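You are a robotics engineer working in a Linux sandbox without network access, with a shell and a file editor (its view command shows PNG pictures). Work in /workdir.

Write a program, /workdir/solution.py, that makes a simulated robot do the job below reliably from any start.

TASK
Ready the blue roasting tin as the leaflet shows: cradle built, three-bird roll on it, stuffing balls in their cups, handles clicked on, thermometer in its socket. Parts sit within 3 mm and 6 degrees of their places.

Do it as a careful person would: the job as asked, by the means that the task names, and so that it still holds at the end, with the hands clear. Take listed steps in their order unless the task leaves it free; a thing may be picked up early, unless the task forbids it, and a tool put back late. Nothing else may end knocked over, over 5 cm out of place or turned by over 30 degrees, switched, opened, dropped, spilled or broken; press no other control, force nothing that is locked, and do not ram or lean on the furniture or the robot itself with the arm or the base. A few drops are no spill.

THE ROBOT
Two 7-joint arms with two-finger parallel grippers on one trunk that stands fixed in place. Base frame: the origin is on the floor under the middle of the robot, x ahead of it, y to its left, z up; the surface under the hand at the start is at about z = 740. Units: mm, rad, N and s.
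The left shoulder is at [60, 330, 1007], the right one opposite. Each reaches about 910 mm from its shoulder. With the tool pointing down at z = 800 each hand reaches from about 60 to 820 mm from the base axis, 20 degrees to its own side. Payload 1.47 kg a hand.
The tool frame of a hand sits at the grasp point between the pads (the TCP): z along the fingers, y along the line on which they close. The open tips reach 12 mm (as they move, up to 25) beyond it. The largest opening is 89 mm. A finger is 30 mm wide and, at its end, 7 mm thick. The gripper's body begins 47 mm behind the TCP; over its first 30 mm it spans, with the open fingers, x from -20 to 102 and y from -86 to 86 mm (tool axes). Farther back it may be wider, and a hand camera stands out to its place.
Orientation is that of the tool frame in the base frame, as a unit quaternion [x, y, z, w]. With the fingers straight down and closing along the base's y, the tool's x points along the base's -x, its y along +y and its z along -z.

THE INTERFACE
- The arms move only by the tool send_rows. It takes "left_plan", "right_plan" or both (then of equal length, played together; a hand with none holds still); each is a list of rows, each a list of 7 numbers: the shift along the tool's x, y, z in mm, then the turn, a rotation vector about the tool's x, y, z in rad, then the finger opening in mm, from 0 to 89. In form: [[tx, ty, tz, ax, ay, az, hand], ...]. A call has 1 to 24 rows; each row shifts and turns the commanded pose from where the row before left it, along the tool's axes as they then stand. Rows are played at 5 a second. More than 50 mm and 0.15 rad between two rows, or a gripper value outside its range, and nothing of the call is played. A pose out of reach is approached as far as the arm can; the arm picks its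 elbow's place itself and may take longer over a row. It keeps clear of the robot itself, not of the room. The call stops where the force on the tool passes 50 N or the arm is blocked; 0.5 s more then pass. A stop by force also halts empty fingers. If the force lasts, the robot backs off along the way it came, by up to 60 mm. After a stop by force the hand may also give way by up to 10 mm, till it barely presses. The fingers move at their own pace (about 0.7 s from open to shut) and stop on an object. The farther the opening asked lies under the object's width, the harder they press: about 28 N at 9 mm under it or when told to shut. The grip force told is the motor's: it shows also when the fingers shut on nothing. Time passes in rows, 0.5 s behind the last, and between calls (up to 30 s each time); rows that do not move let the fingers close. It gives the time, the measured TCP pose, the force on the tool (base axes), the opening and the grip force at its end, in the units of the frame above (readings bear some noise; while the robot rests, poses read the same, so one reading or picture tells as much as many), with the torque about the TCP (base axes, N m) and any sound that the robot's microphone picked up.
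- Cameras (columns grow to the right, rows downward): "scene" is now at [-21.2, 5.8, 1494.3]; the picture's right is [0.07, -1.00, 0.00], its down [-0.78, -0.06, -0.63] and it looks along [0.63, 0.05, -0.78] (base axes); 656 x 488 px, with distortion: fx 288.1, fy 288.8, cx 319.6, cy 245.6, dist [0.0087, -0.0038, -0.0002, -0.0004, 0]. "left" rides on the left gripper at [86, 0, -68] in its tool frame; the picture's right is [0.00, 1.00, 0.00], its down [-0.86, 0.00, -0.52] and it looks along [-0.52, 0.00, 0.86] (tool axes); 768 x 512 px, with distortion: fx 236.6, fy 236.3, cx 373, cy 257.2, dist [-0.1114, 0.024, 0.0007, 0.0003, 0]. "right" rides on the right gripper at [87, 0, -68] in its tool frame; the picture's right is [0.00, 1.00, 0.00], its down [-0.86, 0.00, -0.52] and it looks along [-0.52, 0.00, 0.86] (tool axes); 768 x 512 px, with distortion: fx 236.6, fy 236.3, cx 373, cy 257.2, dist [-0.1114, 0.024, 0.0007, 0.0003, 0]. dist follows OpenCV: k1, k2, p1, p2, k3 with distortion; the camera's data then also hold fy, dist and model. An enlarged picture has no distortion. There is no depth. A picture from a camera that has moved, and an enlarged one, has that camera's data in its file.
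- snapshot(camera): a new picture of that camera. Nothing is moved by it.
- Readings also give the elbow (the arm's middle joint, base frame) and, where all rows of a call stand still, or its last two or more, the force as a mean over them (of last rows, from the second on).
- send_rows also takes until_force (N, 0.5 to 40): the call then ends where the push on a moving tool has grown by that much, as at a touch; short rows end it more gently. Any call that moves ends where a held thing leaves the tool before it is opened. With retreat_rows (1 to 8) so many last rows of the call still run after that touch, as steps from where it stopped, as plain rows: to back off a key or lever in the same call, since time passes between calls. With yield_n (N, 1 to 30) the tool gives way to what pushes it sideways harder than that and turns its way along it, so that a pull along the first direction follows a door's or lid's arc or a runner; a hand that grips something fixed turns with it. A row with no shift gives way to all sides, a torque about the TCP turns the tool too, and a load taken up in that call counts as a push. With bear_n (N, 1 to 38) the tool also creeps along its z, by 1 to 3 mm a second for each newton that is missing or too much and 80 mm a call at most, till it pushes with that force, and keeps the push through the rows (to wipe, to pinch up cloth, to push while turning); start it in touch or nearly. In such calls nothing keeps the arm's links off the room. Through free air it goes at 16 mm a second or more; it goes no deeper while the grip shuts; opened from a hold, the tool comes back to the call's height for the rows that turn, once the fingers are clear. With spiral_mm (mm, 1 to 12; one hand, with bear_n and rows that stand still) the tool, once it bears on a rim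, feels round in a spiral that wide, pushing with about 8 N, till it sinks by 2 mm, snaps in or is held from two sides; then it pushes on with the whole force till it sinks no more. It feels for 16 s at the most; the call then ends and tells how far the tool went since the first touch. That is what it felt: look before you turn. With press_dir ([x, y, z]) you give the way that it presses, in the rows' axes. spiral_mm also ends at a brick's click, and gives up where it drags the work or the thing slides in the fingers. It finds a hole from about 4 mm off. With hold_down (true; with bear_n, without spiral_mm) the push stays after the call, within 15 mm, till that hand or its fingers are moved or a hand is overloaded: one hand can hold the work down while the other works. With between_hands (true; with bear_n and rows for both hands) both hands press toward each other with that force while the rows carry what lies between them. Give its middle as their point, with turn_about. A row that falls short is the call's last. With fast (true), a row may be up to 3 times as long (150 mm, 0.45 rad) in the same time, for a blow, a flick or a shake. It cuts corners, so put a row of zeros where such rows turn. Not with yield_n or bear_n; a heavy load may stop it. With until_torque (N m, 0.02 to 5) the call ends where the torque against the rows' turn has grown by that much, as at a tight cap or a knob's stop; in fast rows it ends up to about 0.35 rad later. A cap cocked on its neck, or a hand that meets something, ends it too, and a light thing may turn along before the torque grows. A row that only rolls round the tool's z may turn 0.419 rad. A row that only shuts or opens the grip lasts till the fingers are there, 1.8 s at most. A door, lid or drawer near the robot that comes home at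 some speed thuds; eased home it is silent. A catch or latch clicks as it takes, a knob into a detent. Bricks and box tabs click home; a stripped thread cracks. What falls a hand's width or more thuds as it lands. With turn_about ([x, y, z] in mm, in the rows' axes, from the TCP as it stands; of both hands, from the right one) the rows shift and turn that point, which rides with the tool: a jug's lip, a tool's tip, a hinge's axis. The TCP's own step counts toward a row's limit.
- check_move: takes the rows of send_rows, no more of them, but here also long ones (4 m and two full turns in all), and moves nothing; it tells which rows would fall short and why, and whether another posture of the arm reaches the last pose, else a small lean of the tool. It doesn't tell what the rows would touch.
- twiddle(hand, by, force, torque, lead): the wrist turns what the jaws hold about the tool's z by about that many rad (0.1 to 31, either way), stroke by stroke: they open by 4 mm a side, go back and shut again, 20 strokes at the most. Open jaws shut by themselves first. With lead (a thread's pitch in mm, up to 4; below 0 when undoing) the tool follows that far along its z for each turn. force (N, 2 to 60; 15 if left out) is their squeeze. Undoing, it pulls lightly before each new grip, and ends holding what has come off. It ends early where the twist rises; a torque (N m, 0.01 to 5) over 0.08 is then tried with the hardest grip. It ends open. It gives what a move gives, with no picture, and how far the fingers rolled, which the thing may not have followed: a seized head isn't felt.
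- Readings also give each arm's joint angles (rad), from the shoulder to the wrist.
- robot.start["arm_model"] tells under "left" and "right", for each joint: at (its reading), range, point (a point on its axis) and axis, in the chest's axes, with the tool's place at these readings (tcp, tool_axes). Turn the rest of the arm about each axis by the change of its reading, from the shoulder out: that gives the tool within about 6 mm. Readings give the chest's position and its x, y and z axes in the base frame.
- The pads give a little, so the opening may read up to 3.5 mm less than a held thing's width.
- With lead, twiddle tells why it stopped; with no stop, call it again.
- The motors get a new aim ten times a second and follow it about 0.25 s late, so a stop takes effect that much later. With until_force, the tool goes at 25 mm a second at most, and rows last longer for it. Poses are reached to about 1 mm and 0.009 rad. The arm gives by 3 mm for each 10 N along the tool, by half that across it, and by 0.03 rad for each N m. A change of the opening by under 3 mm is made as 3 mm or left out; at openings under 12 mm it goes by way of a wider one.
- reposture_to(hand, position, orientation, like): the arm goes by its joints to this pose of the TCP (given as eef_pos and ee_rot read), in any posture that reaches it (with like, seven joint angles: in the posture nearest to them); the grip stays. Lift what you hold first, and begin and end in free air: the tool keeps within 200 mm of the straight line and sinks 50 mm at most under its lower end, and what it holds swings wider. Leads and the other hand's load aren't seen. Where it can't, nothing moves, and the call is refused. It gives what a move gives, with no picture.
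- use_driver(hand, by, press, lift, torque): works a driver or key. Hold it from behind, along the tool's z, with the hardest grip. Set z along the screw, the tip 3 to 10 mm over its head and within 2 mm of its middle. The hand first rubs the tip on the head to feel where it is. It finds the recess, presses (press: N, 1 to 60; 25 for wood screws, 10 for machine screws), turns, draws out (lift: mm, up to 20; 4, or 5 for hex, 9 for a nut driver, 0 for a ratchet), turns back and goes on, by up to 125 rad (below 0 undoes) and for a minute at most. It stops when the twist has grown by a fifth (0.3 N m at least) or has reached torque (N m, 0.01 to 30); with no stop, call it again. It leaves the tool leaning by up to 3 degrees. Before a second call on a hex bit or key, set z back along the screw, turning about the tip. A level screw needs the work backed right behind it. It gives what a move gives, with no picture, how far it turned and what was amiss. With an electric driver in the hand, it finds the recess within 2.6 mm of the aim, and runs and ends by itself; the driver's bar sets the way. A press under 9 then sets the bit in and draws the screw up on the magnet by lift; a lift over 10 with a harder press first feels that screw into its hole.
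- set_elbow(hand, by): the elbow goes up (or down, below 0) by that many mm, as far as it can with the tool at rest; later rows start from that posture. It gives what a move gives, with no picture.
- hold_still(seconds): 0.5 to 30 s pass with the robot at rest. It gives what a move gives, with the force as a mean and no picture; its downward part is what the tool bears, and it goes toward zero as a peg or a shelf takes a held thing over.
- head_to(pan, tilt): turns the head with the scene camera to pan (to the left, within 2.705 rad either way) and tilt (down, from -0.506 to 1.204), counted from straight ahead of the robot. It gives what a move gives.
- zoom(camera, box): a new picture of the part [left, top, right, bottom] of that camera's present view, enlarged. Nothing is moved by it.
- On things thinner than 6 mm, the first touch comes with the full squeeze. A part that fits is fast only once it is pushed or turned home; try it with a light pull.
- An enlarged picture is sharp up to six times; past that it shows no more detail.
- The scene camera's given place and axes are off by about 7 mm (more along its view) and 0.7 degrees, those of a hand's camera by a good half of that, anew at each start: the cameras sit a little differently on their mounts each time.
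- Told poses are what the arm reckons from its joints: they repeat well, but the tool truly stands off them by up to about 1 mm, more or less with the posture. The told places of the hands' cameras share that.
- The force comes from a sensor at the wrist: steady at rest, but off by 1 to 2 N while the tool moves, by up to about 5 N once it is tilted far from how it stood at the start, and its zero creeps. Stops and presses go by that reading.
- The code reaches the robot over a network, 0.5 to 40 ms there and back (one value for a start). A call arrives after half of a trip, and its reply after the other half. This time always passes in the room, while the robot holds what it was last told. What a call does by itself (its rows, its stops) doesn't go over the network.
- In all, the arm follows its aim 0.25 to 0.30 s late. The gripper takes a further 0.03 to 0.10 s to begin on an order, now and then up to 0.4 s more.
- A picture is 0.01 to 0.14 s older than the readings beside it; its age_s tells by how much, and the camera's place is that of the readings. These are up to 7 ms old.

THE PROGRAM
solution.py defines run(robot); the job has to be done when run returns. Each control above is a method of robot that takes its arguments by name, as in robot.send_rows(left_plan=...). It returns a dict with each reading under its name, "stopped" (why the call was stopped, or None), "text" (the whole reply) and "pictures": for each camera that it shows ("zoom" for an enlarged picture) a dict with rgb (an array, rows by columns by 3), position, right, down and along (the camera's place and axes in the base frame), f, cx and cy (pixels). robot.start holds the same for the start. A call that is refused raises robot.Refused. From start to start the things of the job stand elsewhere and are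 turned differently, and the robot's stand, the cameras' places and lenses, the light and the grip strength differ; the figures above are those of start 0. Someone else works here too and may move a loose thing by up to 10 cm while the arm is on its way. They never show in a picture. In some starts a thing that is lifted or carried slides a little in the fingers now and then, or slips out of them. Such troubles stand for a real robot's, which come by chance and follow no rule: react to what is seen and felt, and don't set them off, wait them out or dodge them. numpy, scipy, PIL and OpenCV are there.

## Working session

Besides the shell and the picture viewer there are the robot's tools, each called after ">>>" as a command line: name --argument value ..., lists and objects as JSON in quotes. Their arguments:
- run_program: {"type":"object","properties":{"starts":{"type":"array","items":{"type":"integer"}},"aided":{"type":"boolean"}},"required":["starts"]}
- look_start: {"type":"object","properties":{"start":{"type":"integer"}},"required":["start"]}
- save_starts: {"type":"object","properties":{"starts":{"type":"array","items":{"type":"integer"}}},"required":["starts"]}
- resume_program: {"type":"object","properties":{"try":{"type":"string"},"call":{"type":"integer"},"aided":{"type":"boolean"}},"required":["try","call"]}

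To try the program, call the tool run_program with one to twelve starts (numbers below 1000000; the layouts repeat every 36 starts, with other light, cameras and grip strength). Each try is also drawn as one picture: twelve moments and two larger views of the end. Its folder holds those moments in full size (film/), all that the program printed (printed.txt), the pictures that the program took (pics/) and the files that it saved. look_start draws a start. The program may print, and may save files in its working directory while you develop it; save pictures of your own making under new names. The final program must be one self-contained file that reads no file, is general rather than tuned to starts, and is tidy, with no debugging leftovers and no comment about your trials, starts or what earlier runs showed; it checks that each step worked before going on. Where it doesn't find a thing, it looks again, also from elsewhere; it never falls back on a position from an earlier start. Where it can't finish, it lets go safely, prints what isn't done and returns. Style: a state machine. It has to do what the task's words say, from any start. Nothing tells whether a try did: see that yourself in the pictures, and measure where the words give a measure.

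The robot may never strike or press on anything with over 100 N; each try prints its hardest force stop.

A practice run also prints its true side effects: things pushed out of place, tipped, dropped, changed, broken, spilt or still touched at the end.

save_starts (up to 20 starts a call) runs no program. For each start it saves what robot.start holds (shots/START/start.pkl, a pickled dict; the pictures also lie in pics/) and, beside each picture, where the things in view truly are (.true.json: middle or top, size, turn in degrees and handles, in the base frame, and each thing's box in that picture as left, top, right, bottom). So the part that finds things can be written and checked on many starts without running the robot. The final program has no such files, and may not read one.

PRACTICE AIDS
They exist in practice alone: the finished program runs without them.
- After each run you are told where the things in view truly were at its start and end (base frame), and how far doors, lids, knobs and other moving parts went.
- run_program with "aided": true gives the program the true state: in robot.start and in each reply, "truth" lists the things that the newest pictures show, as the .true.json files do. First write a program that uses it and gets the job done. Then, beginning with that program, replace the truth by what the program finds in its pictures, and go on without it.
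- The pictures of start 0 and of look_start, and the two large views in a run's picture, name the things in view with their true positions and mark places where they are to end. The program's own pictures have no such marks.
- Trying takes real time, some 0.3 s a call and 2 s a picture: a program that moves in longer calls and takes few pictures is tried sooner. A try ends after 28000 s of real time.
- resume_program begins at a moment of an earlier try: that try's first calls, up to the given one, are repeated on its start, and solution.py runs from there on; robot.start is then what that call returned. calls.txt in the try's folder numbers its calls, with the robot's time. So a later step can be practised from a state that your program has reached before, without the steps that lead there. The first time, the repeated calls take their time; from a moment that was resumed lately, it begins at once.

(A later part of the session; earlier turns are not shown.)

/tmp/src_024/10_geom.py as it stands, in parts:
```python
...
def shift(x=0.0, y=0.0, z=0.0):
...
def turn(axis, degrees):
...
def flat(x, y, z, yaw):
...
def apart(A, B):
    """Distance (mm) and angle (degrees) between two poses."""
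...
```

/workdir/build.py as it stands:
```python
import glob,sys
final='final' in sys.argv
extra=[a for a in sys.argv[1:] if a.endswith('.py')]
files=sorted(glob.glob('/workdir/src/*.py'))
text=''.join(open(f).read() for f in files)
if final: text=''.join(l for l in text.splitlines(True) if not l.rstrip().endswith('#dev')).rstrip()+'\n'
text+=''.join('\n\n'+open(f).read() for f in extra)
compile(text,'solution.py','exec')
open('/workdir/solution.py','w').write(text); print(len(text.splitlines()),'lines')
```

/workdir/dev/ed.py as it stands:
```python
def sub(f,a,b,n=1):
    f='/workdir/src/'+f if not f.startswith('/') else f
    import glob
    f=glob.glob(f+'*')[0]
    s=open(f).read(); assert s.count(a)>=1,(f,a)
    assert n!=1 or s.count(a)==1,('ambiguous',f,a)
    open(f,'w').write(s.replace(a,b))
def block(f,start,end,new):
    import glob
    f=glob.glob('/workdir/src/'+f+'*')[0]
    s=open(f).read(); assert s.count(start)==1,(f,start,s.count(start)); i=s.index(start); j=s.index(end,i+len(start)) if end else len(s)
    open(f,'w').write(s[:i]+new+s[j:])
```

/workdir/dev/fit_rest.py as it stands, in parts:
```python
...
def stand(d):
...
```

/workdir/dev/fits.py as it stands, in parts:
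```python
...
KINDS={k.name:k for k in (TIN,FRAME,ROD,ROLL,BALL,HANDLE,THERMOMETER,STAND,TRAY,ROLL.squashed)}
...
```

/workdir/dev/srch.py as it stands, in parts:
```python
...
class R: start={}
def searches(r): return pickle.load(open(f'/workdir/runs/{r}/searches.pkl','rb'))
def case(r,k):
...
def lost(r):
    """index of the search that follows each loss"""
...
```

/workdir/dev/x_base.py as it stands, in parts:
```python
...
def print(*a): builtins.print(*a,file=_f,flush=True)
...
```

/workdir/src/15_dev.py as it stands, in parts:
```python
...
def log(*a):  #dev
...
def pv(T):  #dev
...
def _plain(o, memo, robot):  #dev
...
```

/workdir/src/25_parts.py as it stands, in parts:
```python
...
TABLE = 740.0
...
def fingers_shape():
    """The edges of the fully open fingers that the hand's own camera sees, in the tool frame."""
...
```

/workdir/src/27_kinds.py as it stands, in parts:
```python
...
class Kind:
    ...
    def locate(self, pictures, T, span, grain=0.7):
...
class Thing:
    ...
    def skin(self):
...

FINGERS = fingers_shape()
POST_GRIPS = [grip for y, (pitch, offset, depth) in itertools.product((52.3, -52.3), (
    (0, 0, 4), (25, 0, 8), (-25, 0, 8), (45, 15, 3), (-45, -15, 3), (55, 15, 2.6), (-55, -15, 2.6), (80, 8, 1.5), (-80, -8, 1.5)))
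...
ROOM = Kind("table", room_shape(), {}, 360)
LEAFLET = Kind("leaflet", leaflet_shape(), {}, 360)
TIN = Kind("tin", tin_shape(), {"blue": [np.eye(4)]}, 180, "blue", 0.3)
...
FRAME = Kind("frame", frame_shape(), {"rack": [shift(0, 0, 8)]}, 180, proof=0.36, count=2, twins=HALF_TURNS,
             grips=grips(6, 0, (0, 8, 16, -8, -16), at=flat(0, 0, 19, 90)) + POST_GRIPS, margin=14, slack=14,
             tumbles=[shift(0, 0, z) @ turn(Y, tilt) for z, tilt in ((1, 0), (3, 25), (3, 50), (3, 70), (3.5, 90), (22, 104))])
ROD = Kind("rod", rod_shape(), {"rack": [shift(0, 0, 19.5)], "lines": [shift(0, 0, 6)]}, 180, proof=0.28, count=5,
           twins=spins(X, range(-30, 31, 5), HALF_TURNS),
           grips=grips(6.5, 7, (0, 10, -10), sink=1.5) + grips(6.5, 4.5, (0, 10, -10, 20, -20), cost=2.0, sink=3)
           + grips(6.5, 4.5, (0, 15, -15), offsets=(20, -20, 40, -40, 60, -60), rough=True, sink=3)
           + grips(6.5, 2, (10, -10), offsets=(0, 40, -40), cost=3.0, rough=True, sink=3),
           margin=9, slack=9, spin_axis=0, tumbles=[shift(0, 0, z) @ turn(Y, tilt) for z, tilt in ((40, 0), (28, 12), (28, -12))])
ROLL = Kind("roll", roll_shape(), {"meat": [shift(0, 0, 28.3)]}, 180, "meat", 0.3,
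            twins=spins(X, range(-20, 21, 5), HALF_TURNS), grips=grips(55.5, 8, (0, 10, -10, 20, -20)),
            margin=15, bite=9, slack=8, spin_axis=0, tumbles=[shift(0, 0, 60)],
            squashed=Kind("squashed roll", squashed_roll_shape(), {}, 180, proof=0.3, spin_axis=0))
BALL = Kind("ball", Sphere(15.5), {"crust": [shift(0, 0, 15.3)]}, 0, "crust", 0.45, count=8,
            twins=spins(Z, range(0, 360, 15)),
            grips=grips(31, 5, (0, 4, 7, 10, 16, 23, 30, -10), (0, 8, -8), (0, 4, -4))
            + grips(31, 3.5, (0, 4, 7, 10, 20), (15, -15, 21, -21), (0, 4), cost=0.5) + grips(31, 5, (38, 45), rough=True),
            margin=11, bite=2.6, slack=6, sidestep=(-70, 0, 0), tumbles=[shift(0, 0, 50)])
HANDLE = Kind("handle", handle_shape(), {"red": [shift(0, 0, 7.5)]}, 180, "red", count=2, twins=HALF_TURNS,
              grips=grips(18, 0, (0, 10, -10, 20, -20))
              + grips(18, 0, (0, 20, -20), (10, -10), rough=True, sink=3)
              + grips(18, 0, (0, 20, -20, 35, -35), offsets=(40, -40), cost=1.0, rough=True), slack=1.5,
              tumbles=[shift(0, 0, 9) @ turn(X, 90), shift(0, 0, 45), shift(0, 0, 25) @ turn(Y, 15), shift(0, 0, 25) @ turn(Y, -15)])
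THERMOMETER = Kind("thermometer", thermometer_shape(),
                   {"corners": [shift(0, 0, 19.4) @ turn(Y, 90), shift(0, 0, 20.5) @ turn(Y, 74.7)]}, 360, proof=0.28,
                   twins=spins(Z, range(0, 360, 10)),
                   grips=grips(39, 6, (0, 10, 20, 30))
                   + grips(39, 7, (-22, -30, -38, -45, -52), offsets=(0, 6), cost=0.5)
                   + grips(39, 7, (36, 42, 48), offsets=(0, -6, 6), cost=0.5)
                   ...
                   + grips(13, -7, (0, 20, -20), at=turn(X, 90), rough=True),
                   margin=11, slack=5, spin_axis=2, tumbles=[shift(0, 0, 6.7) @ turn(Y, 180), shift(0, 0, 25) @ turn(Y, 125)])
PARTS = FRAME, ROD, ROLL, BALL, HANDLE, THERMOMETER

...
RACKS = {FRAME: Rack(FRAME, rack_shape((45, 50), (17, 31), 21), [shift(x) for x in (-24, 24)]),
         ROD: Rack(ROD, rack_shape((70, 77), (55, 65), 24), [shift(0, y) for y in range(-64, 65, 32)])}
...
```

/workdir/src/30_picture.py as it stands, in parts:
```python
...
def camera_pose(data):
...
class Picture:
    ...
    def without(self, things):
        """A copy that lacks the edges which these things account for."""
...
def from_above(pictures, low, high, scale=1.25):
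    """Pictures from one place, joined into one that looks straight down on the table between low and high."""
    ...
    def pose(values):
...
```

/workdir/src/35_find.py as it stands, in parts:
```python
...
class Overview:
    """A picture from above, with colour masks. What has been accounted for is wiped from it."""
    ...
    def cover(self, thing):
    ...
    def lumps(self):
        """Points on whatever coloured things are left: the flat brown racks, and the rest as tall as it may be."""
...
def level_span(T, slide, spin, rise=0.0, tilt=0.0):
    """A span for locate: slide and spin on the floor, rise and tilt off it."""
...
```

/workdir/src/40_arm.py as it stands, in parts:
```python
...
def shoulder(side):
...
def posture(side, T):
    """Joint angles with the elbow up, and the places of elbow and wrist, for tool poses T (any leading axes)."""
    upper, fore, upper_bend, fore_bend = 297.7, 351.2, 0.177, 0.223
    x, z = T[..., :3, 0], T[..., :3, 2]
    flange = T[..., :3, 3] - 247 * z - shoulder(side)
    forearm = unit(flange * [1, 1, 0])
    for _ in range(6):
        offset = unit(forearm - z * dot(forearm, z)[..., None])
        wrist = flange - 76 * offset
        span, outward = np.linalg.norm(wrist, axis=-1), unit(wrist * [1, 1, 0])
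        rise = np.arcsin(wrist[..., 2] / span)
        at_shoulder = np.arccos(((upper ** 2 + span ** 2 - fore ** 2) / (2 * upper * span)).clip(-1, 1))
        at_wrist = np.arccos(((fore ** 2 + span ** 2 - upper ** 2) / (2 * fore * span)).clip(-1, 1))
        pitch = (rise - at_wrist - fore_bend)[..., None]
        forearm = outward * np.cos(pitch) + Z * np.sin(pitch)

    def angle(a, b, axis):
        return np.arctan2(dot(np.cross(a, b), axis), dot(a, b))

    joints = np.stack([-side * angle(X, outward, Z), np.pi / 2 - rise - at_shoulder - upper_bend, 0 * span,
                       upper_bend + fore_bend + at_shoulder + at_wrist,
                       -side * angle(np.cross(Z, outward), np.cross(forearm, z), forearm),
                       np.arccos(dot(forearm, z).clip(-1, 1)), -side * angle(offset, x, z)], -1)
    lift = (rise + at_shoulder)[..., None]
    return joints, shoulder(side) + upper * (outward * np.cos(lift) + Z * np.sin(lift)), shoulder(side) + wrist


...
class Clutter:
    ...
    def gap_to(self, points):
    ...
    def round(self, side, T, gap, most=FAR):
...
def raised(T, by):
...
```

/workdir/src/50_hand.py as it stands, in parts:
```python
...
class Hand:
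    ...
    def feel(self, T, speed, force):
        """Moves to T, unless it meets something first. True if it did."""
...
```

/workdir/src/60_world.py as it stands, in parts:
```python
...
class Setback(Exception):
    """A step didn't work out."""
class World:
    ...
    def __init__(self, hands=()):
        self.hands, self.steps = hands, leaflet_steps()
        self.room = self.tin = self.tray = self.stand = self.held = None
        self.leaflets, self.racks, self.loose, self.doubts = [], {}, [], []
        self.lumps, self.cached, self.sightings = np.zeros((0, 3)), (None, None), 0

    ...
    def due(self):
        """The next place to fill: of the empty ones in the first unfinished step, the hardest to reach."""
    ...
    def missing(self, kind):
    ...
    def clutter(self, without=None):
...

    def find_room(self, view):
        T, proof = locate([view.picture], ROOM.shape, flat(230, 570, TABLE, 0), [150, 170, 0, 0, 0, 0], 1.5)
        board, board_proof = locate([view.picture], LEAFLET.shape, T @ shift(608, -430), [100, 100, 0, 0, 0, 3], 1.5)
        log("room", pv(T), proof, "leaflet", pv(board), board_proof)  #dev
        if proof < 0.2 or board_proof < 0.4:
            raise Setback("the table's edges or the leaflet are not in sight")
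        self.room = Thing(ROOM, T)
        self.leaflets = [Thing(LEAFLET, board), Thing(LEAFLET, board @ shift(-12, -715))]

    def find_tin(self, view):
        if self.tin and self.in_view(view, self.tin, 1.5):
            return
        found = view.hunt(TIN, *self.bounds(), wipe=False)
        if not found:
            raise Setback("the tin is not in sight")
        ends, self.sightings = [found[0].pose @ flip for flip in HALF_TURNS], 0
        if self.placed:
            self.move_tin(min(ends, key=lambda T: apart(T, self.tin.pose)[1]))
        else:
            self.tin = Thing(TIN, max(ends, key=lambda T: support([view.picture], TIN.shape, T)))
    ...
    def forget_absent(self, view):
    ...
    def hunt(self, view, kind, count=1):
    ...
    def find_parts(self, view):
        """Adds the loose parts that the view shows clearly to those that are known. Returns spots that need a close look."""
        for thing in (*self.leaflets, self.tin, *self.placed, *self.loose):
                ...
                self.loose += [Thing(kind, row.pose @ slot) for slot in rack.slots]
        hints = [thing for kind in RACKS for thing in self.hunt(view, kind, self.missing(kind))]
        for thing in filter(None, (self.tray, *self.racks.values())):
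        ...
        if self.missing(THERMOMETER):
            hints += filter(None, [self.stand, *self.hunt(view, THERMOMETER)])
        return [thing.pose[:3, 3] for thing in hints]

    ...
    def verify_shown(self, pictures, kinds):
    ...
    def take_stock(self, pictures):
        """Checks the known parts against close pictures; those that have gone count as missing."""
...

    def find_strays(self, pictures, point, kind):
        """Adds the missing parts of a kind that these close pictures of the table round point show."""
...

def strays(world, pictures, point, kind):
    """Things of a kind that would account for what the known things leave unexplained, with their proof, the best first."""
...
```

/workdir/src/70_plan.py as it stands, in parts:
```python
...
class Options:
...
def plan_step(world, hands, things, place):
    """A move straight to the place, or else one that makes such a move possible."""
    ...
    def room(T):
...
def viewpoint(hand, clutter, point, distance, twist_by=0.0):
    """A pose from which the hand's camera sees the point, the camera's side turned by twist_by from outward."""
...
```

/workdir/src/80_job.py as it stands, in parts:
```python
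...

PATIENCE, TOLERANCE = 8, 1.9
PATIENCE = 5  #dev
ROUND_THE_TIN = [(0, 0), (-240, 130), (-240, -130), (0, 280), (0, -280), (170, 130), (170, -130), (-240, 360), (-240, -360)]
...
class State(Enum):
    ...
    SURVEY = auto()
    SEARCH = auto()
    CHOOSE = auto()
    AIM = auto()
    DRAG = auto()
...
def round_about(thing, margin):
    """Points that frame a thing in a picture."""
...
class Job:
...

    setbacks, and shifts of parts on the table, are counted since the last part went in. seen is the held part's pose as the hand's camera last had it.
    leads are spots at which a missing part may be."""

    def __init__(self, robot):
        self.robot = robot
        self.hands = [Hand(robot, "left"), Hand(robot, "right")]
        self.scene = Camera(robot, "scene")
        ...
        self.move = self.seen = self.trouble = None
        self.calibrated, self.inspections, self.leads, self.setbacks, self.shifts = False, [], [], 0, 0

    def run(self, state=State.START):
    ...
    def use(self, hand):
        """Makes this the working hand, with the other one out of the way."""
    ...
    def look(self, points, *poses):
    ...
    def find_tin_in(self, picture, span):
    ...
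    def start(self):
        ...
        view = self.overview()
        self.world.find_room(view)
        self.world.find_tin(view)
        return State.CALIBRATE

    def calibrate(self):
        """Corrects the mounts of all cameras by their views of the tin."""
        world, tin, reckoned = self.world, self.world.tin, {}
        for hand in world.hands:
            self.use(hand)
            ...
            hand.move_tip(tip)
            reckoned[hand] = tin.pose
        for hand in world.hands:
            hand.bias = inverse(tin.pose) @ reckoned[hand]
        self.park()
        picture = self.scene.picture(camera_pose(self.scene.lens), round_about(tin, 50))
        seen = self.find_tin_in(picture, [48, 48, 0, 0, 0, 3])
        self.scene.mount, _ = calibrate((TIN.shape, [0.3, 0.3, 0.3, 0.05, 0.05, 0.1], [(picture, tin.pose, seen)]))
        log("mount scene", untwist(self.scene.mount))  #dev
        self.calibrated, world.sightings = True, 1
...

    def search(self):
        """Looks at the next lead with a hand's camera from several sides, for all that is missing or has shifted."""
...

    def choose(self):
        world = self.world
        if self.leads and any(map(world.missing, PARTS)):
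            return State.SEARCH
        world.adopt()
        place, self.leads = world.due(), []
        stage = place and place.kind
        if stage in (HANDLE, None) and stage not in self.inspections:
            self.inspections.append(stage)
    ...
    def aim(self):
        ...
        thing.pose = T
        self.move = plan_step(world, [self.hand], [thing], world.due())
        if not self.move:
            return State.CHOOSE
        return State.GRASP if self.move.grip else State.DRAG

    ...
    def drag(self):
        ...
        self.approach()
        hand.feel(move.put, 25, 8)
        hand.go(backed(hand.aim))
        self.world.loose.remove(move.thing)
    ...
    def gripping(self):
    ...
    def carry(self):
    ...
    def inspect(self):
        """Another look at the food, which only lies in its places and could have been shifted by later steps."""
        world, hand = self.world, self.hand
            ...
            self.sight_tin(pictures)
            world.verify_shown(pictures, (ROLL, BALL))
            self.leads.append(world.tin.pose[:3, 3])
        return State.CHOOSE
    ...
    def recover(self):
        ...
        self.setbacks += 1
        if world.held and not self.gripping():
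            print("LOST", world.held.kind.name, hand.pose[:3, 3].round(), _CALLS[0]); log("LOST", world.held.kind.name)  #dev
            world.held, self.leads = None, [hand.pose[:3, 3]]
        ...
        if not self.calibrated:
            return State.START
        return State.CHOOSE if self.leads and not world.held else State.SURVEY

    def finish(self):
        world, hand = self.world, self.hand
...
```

View /workdir/m1.png

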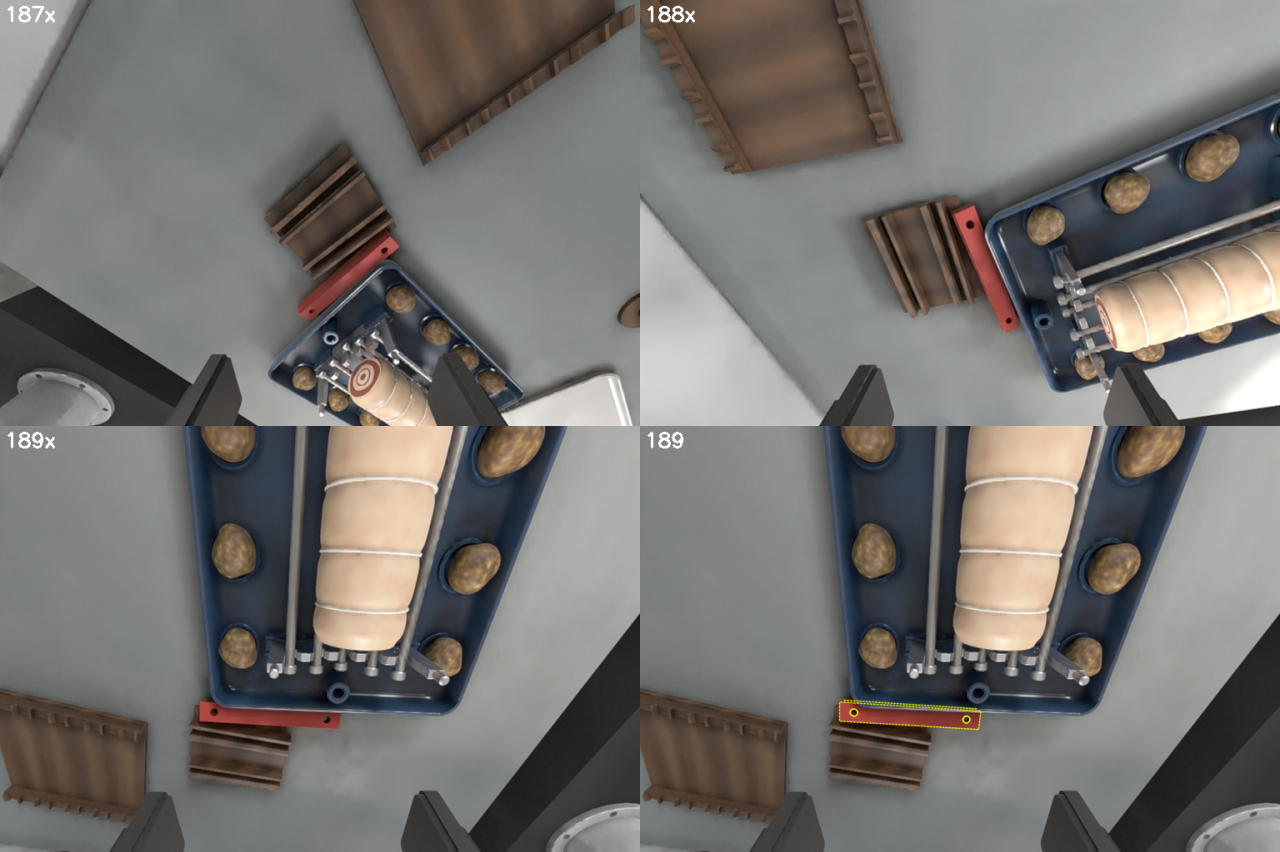

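```bash
cd /workdir; python3 dev/lg.py 027_start9 1594 1636 | cut -c1-330; cat dev/plantest2.py
```

```text
1594 move left handle (554.2 364.9 772.5 yaw 0.0 z 0 0 -1.000) -> (473.7 154.4 851.7 yaw 8.9 z 0 0 -1.000) True
1595 == AIM
1596  l t 964.3 [480.02 280.12 939.6] e [250.02 79.88 260.4 0.11 -0.11 -0.] F [0.2 0.4 0.8] M [-0.07 0.03 0.03] gap 59.7 0.1 
1597 play 7 {}
1598  l t 966.3 [554.22 320.12 842.3] e [-0.05 -0.22 0.2 0. -0.11 0.04] F [0.7 0.4 0.8] M [-0.08 0.1 0.04] gap 27.5 0.1 
1599  zoom 182 [119, 115, 470, 349]
1600 play 6 {}
1601  l t 968.1 [554.22 365.62 842.1] e [-0.01 -0.72 0.4 0. -0.11 0.04] F [0.5 0.6 0.9] M [-0.1 0.07 0.03] gap 27.5 0.0 
1602  zoom 183 [201, 116, 551, 349]
1603  fit handle (553.9 363.9 749.4 yaw -0.1 z -0.009 -0.004 1.000) moved [-0.36 -0.97 1.93 0.2 -0.5 -0.12] proof 0.88
1604  fit handle (553.9 363.9 749.5 yaw -0.1 z -0.013 -0.008 1.000) moved [-0.33 -0.97 2.04 0.49 -0.73 -0.15] proof 0.88
1605 == GRASP
1606 play 6 {}
1607  l t 970.5 [553.42 364.12 806.1] e [0.04 -0.39 0.33 -0.09 -0.15 -0.08] F [0.3 0.7 1.3] M [-0.11 0.04 0.04] gap 27.5 0.0 
1608  zoom 184 [191, 130, 562, 377]
1609  fit handle (553.7 363.9 749.4 yaw -0.1 z -0.009 -0.004 1.000) moved [-0.18 -0.03 -0. -0. 0. 0.] proof 0.9
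1610 play 11 {'until_force': 4}
1611  l t 973.4 [553.22 364.22 774.2] e [-0.44 -0.38 0.22 -0.09 -0.15 -0.08] F [0.6 0.5 0.9] M [-0.08 0.09 0.04] gap 27.5 0.1 
1612 play 1 {}
1613  l t 974.3 [553.32 364.12 774.3] e [-0.34 -0.28 0.12 -0.09 -0.15 -0.08] F [0.7 0.1 1.4] M [-0.08 0.1 0.03] gap 18.0 23.1 
1614 held [0.34 0.28 -0.13 0.09 0.15 0.08]
1615  zoom 185 [177, 144, 576, 410]
1616  fit handle (553.5 364.2 749.1 yaw -0.1 z -0.011 -0.003 1.000) moved [-0.58 -0.05 -0.17 0. -0.03 -0.07] proof 0.83
1617  in hand [-0.25 0.05 0.04 0. 0.19 0.07]
1618 == LIFT
1619 play 6 {}
1620  l t 976.2 [553.52 363.32 824.5] e [-0.13 0.52 -0.08 -0.09 -0.15 -0.08] F [0.6 0.7 0.2] M [-0.11 0.09 0.04] gap 18.0 22.5 
1621  zoom 186 [177, 144, 576, 410]
1622  fit handle (553.3 363.4 798.2 yaw -0.0 z -0.012 -0.003 1.000) moved [-0.33 -0. -1.19 0. -0.09 0.] proof 0.78
1623  in hand [-0.62 0.05 1.23 0. 0.28 0.07]
1624  fit handle (553.3 363.4 797.8 yaw -0.1 z -0.017 -0.003 1.000) moved [-0.31 -0. -1.53 0. -0.4 0.] proof 0.78
1625  in hand [-0.74 0.05 1.58 0. 0.59 0.07]
1626  slid? [0.78 0.78 0.78]
1627 == CARRY
1628 checkpoint 75 call 600
1629 play 12 {}
1630  l t 978.4 [501.04 228.11 874.3] e [38.87 -68.61 27.17 0.09 0.51 3.31] F [0.6 0.7 1.2] M [-0.1 0.1 0.03] gap 7.5 0.0 stopped in row 7 (left hand): the held thing left the tool; the commanded pose is now the measured one 
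1631 SETBACK the arm was stopped on its way
1632 == RECOVER
1633 checkpoint 76 call 601
1634 LOST handle
1635 play 9 {'until_force': 15}
import sys; sys.path.insert(0,'/workdir/dev')
from tinset import *
v.log=lambda *a:None
def ang(T):
    y,l=tool_angles(T); return '(%4.0f %4.0f %3.0f y%4.0f l%2.0f)'%(*T[:3,3],y,np.linalg.norm(l))
def job_of(k):
    for r in sorted(glob.glob(f'/workdir/runs/0[2-9][0-9]_start{k}'),reverse=True):
        r=r.split('/')[-1]
        for n in range(4):
            try: j=state(r,n)
            except Exception as e: break
            if j.world.tin and not j.world.placed and not j.world.held and not any(j.world.missing(kd) for kd in PARTS[:5]):
                j.world.steps=leaflet_steps(); return j
def play(w,hands,verbose=False,stop=None):
    for h in hands: h.aim=h.pose=h.gate
    out=[]
    for it in range(30):
        pl=w.due()
        if not pl or pl.kind is stop: break
        kind=pl.kind; t0=time.time(); things=[t for t in w.loose if t.kind is kind]
        if not things: out.append('no '+kind.name); break
        m=plan_step(w,hands,things,pl)
        if not m: out.append(kind.name+':NONE'); t=things[0]; out.append(str(t.pose[:3,3].round())+str((w.tin.pose@pl.pose)[:3,3].round())); w.loose.remove(t); pl.part=t; t.pose=w.tin.pose@pl.pose; continue
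        t1=time.time(); h=m.hand; s=h.name[0]
        if h is not hands[0]:
            if plan_path(hands[0],hands[0].gate,w.clutter()) is None: s+='!park'
            hands[0].aim=hands[0].gate; hands.reverse()
        if not m.grip:
            h.opening=h.gap=m.opening; s+='!to'*(plan_path(h,backed(m.pick),w.clutter()) is None); h.aim=backed(m.put); a=carry(inverse(m.thing.pose),m.pick[:3,3])[0]; d=carry(inverse(m.thing.pose),m.put[:3,3])[1]-carry(inverse(m.thing.pose),m.pick[:3,3])[1]; piv=-33**2/a if abs(a)>5 else 0
            m.thing.pose=m.put@inverse(m.pick)@m.thing.pose if not piv else m.thing.pose@shift(piv)@turn(Z,np.degrees(np.arctan(d/(a-piv))))@shift(-piv); out.append(s+'>drag(%.0f,%.0f)'%(a,d)); continue
        h.opening=h.gap=m.grip.width+kind.margin
        if plan_path(h,backed(m.pick),w.clutter()) is None: s+='!to'+ang(h.aim)+ang(backed(m.pick))
        w.loose.remove(m.thing); held=inverse(m.pick)@m.thing.pose; h.opening=h.gap=m.grip.width
        h.aim=raised(m.pick,50)
        if plan_path(h,raised(m.put,50),w.clutter(),carry(held,kind.shape.skin[::2])) is None: s+='!carry'+ang(h.aim)+ang(raised(m.put,50))
        h.aim=backed(m.put); m.thing.pose=m.put@held
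        if m.place: m.place.part=m.thing
        else: w.loose.append(m.thing); s+='>rest%d'%kind.grips.index(m.grip)
        if verbose: print(kind.name,s,ang(m.pick),ang(m.put),kind.grips.index(m.grip),'%.1f %.1f'%(t1-t0,time.time()-t1))
        out.append(s)
    return out
if __name__=='__main__':
  for k in [int(a) for a in sys.argv[1:] if a!='v']:
    j=job_of(k); T0=time.time()
    if not j: print(k,'none'); continue
    print(k,pv(j.world.tin.pose)[:28],' '.join(play(j.world,list(j.world.hands),'v' in sys.argv)),round(time.time()-T0),flush=True)
```

```bash
cd /workdir; cp -r src /tmp/src_027; python3 - <<'EOF'
import sys; sys.path.insert(0,'dev')
from ed import *
# ---- room
block('60','    def find_room(self, view):','    def find_tin(self','''    def find_room(self, picture, span):
        T, proof = locate([picture], ROOM.shape, self.room.pose, [span, span, 0, 0, 0, 0], 1.0)
        log("room", pv(T), proof)  #dev
        if proof < 0.2:
            raise Setback("the table's edges are not in sight")
        return T

    def find_leaflets(self, view):
        T, proof = locate([view.picture], LEAFLET.shape, self.room.pose @ shift(608, -430), [100, 100, 0, 0, 0, 3], 1.5)
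        log("leaflet", pv(T), proof)  #dev
        if proof < 0.4:
            raise Setback("the leaflet is not in sight")
        self.leaflets = [Thing(LEAFLET, T), Thing(LEAFLET, T @ shift(-12, -715))]

''')
sub('60','        self.room = self.tin = self.tray = self.stand = self.held = None\n','        self.room = Thing(ROOM, flat(230, 570, TABLE, 0))\n        self.tin = self.tray = self.stand = self.held = None\n')
sub('80','''        self.world.find_room(view)
        self.world.find_tin(view)
        return State.CALIBRATE''','''        self.world.room.pose = self.world.find_room(view.picture, 170)
        self.world.find_leaflets(view)
        self.world.find_tin(view)
        return State.CALIBRATE''')
sub('80','''        world.find_room(view)
        world.find_tin(view)
        world.forget_absent(view)
        self.leads = world.find_parts(view)
        if self.setbacks:
            self.leads += list(world.tin.pose[:2, 3] + ROUND_THE_TIN)
''','''        world.find_leaflets(view)
        world.find_tin(view)
        world.forget_absent(view)
        self.suspects += world.find_parts(view)
        self.leads += list(world.tin.pose[:2, 3] + ROUND_THE_TIN)
''')
sub('80','''        """Corrects the mounts of all cameras by their views of the tin."""
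        world, tin, reckoned = self.world, self.world.tin, {}
''','''        """Corrects the mounts of all cameras by their views of the tin, and measures where the side wall stands."""
        world, tin, reckoned = self.world, self.world.tin, {}
        corner = carry(world.room.pose, [(-40, 40, 0), (-40, -400, 0), (550, 40, 0)])
''')
sub('80','''            reckoned[hand] = tin.pose
''','''            reckoned[hand] = tin.pose
            if hand.side > 0:
                world.room.pose = world.find_room(*self.look(corner, hand.gate), 45)
''')
sub('80','''        picture = self.scene.picture(camera_pose(self.scene.lens), round_about(tin, 50))
        seen = self.find_tin_in(picture, [48, 48, 0, 0, 0, 3])
        self.scene.mount, _ = calibrate((TIN.shape, [0.3, 0.3, 0.3, 0.05, 0.05, 0.1], [(picture, tin.pose, seen)]))
''','''        of_tin, of_room = (self.scene.picture(camera_pose(self.scene.lens), points) for points in (round_about(tin, 50), corner))
        self.scene.mount, *_ = calibrate(
            (TIN.shape, [0.3, 0.3, 0.3, 0.05, 0.05, 0.1], [(of_tin, tin.pose, self.find_tin_in(of_tin, [48, 48, 0, 0, 0, 3]))]),
            (ROOM.shape, [1, 1, 0.3, 0, 0, 0.1], [(of_room, world.room.pose, world.find_room(of_room, 45))]))
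''')
# ---- drag
sub('80','''        hand.feel(move.put, 25, 8)
''','''        for _ in range(6):
            if not hand.feel(raised(move.put, hand.aim[2, 3] - move.put[2, 3]), 25, 14):
                break
''')
sub('80','''        self.move = plan_step(world, [self.hand], [thing], world.due())
        if not self.move:
            return State.CHOOSE
''','''        planned, self.move = self.move, plan_step(world, [self.hand], [thing], world.due())
        if not self.move or (planned.grip and not self.move.grip):
            self.shifts += 1
            return State.CHOOSE
''')
# ---- finder
block('60','    def find_strays(self','def strays(','''    def could_lie(self, thing):
        """Whether the thing would rest on the table or on something known, rather than be sunk in or float."""
        lowest = thing.skin[:, 2].min() - TABLE
        return -4 < lowest < 8 or (lowest > 0 and self.clutter().gap_to(thing.skin) < 6)

    def find_strays(self, pictures, kind, point, reach, certainty):
        """Adds the missing parts of a kind that the pictures show for certain within reach of point. Returns likely ones."""
        while self.missing(kind):
            found = strays(self, pictures, kind, point, reach)
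            log("strays", kind.name, [(pv(t.pose), round(float(p), 2)) for t, p in found[:4]])  #dev
            if not found or found[0][1] < certainty:
                return [thing for thing, proof in found[:2] if proof > kind.proof]
            thing = found[0][0]
            _FITS.append((kind.name, [p.number for p in pictures], [p.pose for p in pictures], thing.pose, found[0][1]))  #dev
            self.loose.append(thing)
            self.lumps = self.lumps[cKDTree(thing.skin[:, :2]).query(self.lumps[:, :2])[0] > 25]
        return []


''')
block('60','def strays(',None,'''def strays(world, pictures, kind, point, reach):
    """Things of a kind that would account for what the known things leave unexplained, with their proof, the best first."""
    known, leads = world.things(), []
    rests = [T for some in kind.rests.values() for T in some] + list(kind.tumbles)
    for picture in pictures:
        picture.screens = [*picture.fingers, *(solid for board in world.leaflets for solid in board.solids)]
        view = Overview(from_above([picture], point - reach - 130, point + reach + 130))
        view.picture.screens = picture.screens
        view.picture = view.picture.without(known)
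        for board in world.leaflets:
            view.cover(board)
        leads += view.leads(kind, kind.colour or "edges", rests, point[:2] - reach, point[:2] + reach, True)[:15]
    views, tried, found = [picture.without(known) for picture in pictures], [], []
    for _, T in sorted(leads, key=lambda lead: -lead[0]):
        if len(tried) < 12 and not any(distance < 10 and angle < 15 for distance, angle in (apart(T, S) for S in tried)):
            tried.append(T)
            T, proof = kind.locate(views, T, level_span(T, 12, 6, 20, 12), 1.0)
            if proof > 0.7 * kind.proof:
                found.append(max((T, proof), kind.locate(views, T, level_span(T, 5, 5, 5, 10)), key=lambda find: find[1]))
    things, others = [], [other for other in world.loose + world.placed if other.kind is kind]
    for T, proof in sorted(found, key=lambda find: -find[1]):
        thing = Thing(kind, T)
        if world.could_lie(thing) and not any(apart(other.pose, T)[0] < 5 for other in others):
            things.append((thing, proof))
            others.append(thing)
    return things


''')
sub('60','''Returns spots that need a close look."""''','''Returns those that need a close look."""''')
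sub('60','hints = [thing for kind in RACKS','suspects = [thing for kind in RACKS')
sub('60','''            hints += filter(None, [self.stand, *self.hunt(view, THERMOMETER)])
        return [thing.pose[:3, 3] for thing in hints]''','''            suspects += self.hunt(view, THERMOMETER, 2)
            suspects += [Thing(THERMOMETER, self.stand.pose @ IN_STAND)] if self.stand else []
        return suspects''')
sub('27','tumbles=[shift(0, 0, 6.7) @ turn(Y, 180), shift(0, 0, 25) @ turn(Y, 125)])','\n                   tumbles=[IN_STAND, shift(0, 0, 6.7) @ turn(Y, 180), shift(0, 0, 25) @ turn(Y, 125)])')
sub('27','spin_axis=2, \n','spin_axis=2,\n')
sub('27','FINGERS = fingers_shape()\n','FINGERS, IN_STAND = fingers_shape(), shift(0, 0, 68)\n')
sub('80','    SEARCH = auto()\n','    SEARCH = auto()\n    CONFIRM = auto()\n')
block('80','    def search(self):','    def choose(self)','''    def look_round(self, point, distance, frame):
        """Pictures of the points in frame, from several sides of point, with the handiest hand; none if it is out of reach."""
        for hand in sorted(self.hands, key=lambda hand: np.linalg.norm(point - shoulder(hand.side)) - 150 * (hand is self.hand)):
            poses = [viewpoint(hand, self.world.clutter(), point, distance, twist_by) for twist_by in (65, 0, -65)]
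            poses = [T for T in poses if T is not None]
            if len(poses) > 1:
                self.use(hand)
                hand.opening = 89.0
                return self.look(frame, *poses)
        return []

    @property
    def certainty(self):
        """The proof at which a part that was missing counts as found."""
        return 0.52 - 0.02 * self.setbacks

    def search(self):
        """Looks at the table round the next lead, for all that is missing or has shifted."""
        world, point = self.world, np.r_[self.leads.pop(0)[:2], TABLE]
        pictures = self.look_round(point, 290, point + list(itertools.product((-170, 170), (-170, 170), [0])))
        if pictures:
            log("searching", point, [p.number for p in pictures]); _SEARCHES.append((_plain(self, {}, self.robot), point, [(p.number, p.pose, p.tool, p.fingers) for p in pictures])); pickle.dump(_SEARCHES, open("searches.pkl", "wb"))  #dev
            world.take_stock(pictures)
            for kind in PARTS:
                self.suspects += world.find_strays(pictures, kind, point, 190, self.certainty + 0.08)
        return State.CHOOSE

    def confirm(self):
        """Takes a close look at what may be a missing part."""
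        thing = self.suspects.pop(0)
        point = thing.pose[:3, 3]
        pictures = self.look_round(point, 230, round_about(thing, 35)) if self.world.missing(thing.kind) else []
        if pictures:
            log("searching", point, [p.number for p in pictures], "close", thing.kind.name); _SEARCHES.append((_plain(self, {}, self.robot), point, [(p.number, p.pose, p.tool, p.fingers) for p in pictures])); pickle.dump(_SEARCHES, open("searches.pkl", "wb"))  #dev
            self.world.find_strays(pictures, thing.kind, point, 35, self.certainty)
        return State.CHOOSE

''')
sub('80','''        if self.leads and any(map(world.missing, PARTS)):
            return State.SEARCH
''','''        if self.suspects:
            return State.CONFIRM
        if self.leads and any(map(world.missing, PARTS)):
            return State.SEARCH
''')
sub('80','''        if stage in (HANDLE, None) and stage not in self.inspections:''','''        if stage in (ROLL, HANDLE, None) and stage not in self.inspections:''')
sub('80','''        self.calibrated, self.inspections, self.leads, self.setbacks, self.shifts = False, [], [], 0, 0
''','''        self.calibrated, self.setbacks, self.shifts = False, 0, 0
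        self.inspections, self.leads, self.suspects = [], [], []
''')
block('80','    setbacks, and shifts of parts','    def __init__(self, robot):\n        self.robot = robot\n        self.hands','''    setbacks, and shifts of parts on the table, are counted since the last part went in. seen is the held part's pose as
    the hand's camera last had it. leads are spots near which a missing part may be, and suspects may be such parts."""

''')
sub('80','''        """Another look at the food, which only lies in its places and could have been shifted by later steps."""''','''        """Another look at the uppermost parts, which only lie in their places and could have been shifted since."""''')
sub('80','''            world.verify_shown(pictures, (ROLL, BALL))
''','''            world.verify_shown(pictures, (ROLL, BALL) if any(part.kind is ROLL for part in world.placed) else (FRAME, ROD))
''')
sub('80','''        if world.held and not self.gripping():
''','''        dropped = world.held and not self.gripping()
        if dropped:
''')
sub('80','''            return State.START
        return State.CHOOSE if''','''            return State.START
        if dropped:
            return State.INSPECT
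        return State.CHOOSE if''')
sub('80','PATIENCE, TOLERANCE = 8, 1.9','PATIENCE, TOLERANCE = 8, 2.1')
EOF
tail -c 300 src/60_world.py; python3 build.py
cat > dev/findtest.py <<'EOF'
import sys; sys.path.insert(0,'/workdir/dev')
from srch import *
v.log=lambda *a:None
def run_case(r,k,kind,reach=190):
    w,point,ps=case(r,k); t0=time.time()
    f=strays(w,ps,kind,point,reach)
    print(r,k,kind.name,'%.0fs'%(time.time()-t0),[(t.pose[:3,3].round().tolist(),round(float(p),2)) for t,p in f[:3]],flush=True)
    return r,k,kind.name,[(t.pose,p) for t,p in f]
if __name__=='__main__':
    names=sys.argv[1].split(','); out=[]
    for d in sorted(glob.glob('/workdir/runs/'+sys.argv[2])):
        r=d.split('/')[-1]
        if not os.path.exists(d+'/searches.pkl'): continue
        for k,name in lost(r):
            if name in names:
                try: out.append(run_case(r,k,KINDS[name]))
                except Exception as e: print(r,k,'ERR',repr(e))
    pickle.dump(out,open(f'/tmp/find_{sys.argv[1]}.pkl','wb'))
EOF
for d in runs/02[67]_*; do echo $d $(grep -a "^LOST" $d/log.txt | cut -d' ' -f2 | tr '\n' ' '); done
```

```text
r.kind is kind]
    for T, proof in sorted(found, key=lambda find: -find[1]):
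        thing = Thing(kind, T)
        if world.could_lie(thing) and not any(apart(other.pose, T)[0] < 5 for other in others):
            things.append((thing, proof))
            others.append(thing)
    return things


2366 lines
runs/026_start0 frame frame
runs/026_start10 frame frame
runs/026_start11 frame frame rod rod rod rod rod rod rod rod
runs/026_start12 frame
runs/026_start13 frame frame rod rod rod rod ball ball handle
runs/026_start14 frame
runs/026_start15 frame
runs/026_start2 frame
runs/026_start3 frame frame ball ball
runs/026_start4 frame frame rod rod ball handle handle
runs/026_start5 frame frame rod rod rod
runs/026_start7 frame frame
runs/027_start0
runs/027_start1
runs/027_start11
runs/027_start12
runs/027_start15
runs/027_start16
runs/027_start17
runs/027_start2
runs/027_start5
runs/027_start6
runs/027_start8
runs/027_start9 handle
```

```bash
cd /workdir; export OMP_NUM_THREADS=1; (python3 dev/findtest.py frame '026_*' > /tmp/ft_frame.txt 2>&1 &) ; (python3 dev/findtest.py rod,ball,handle '02[67]_*' > /tmp/ft_rest.txt 2>&1 &)
```

```text
(no output)
```

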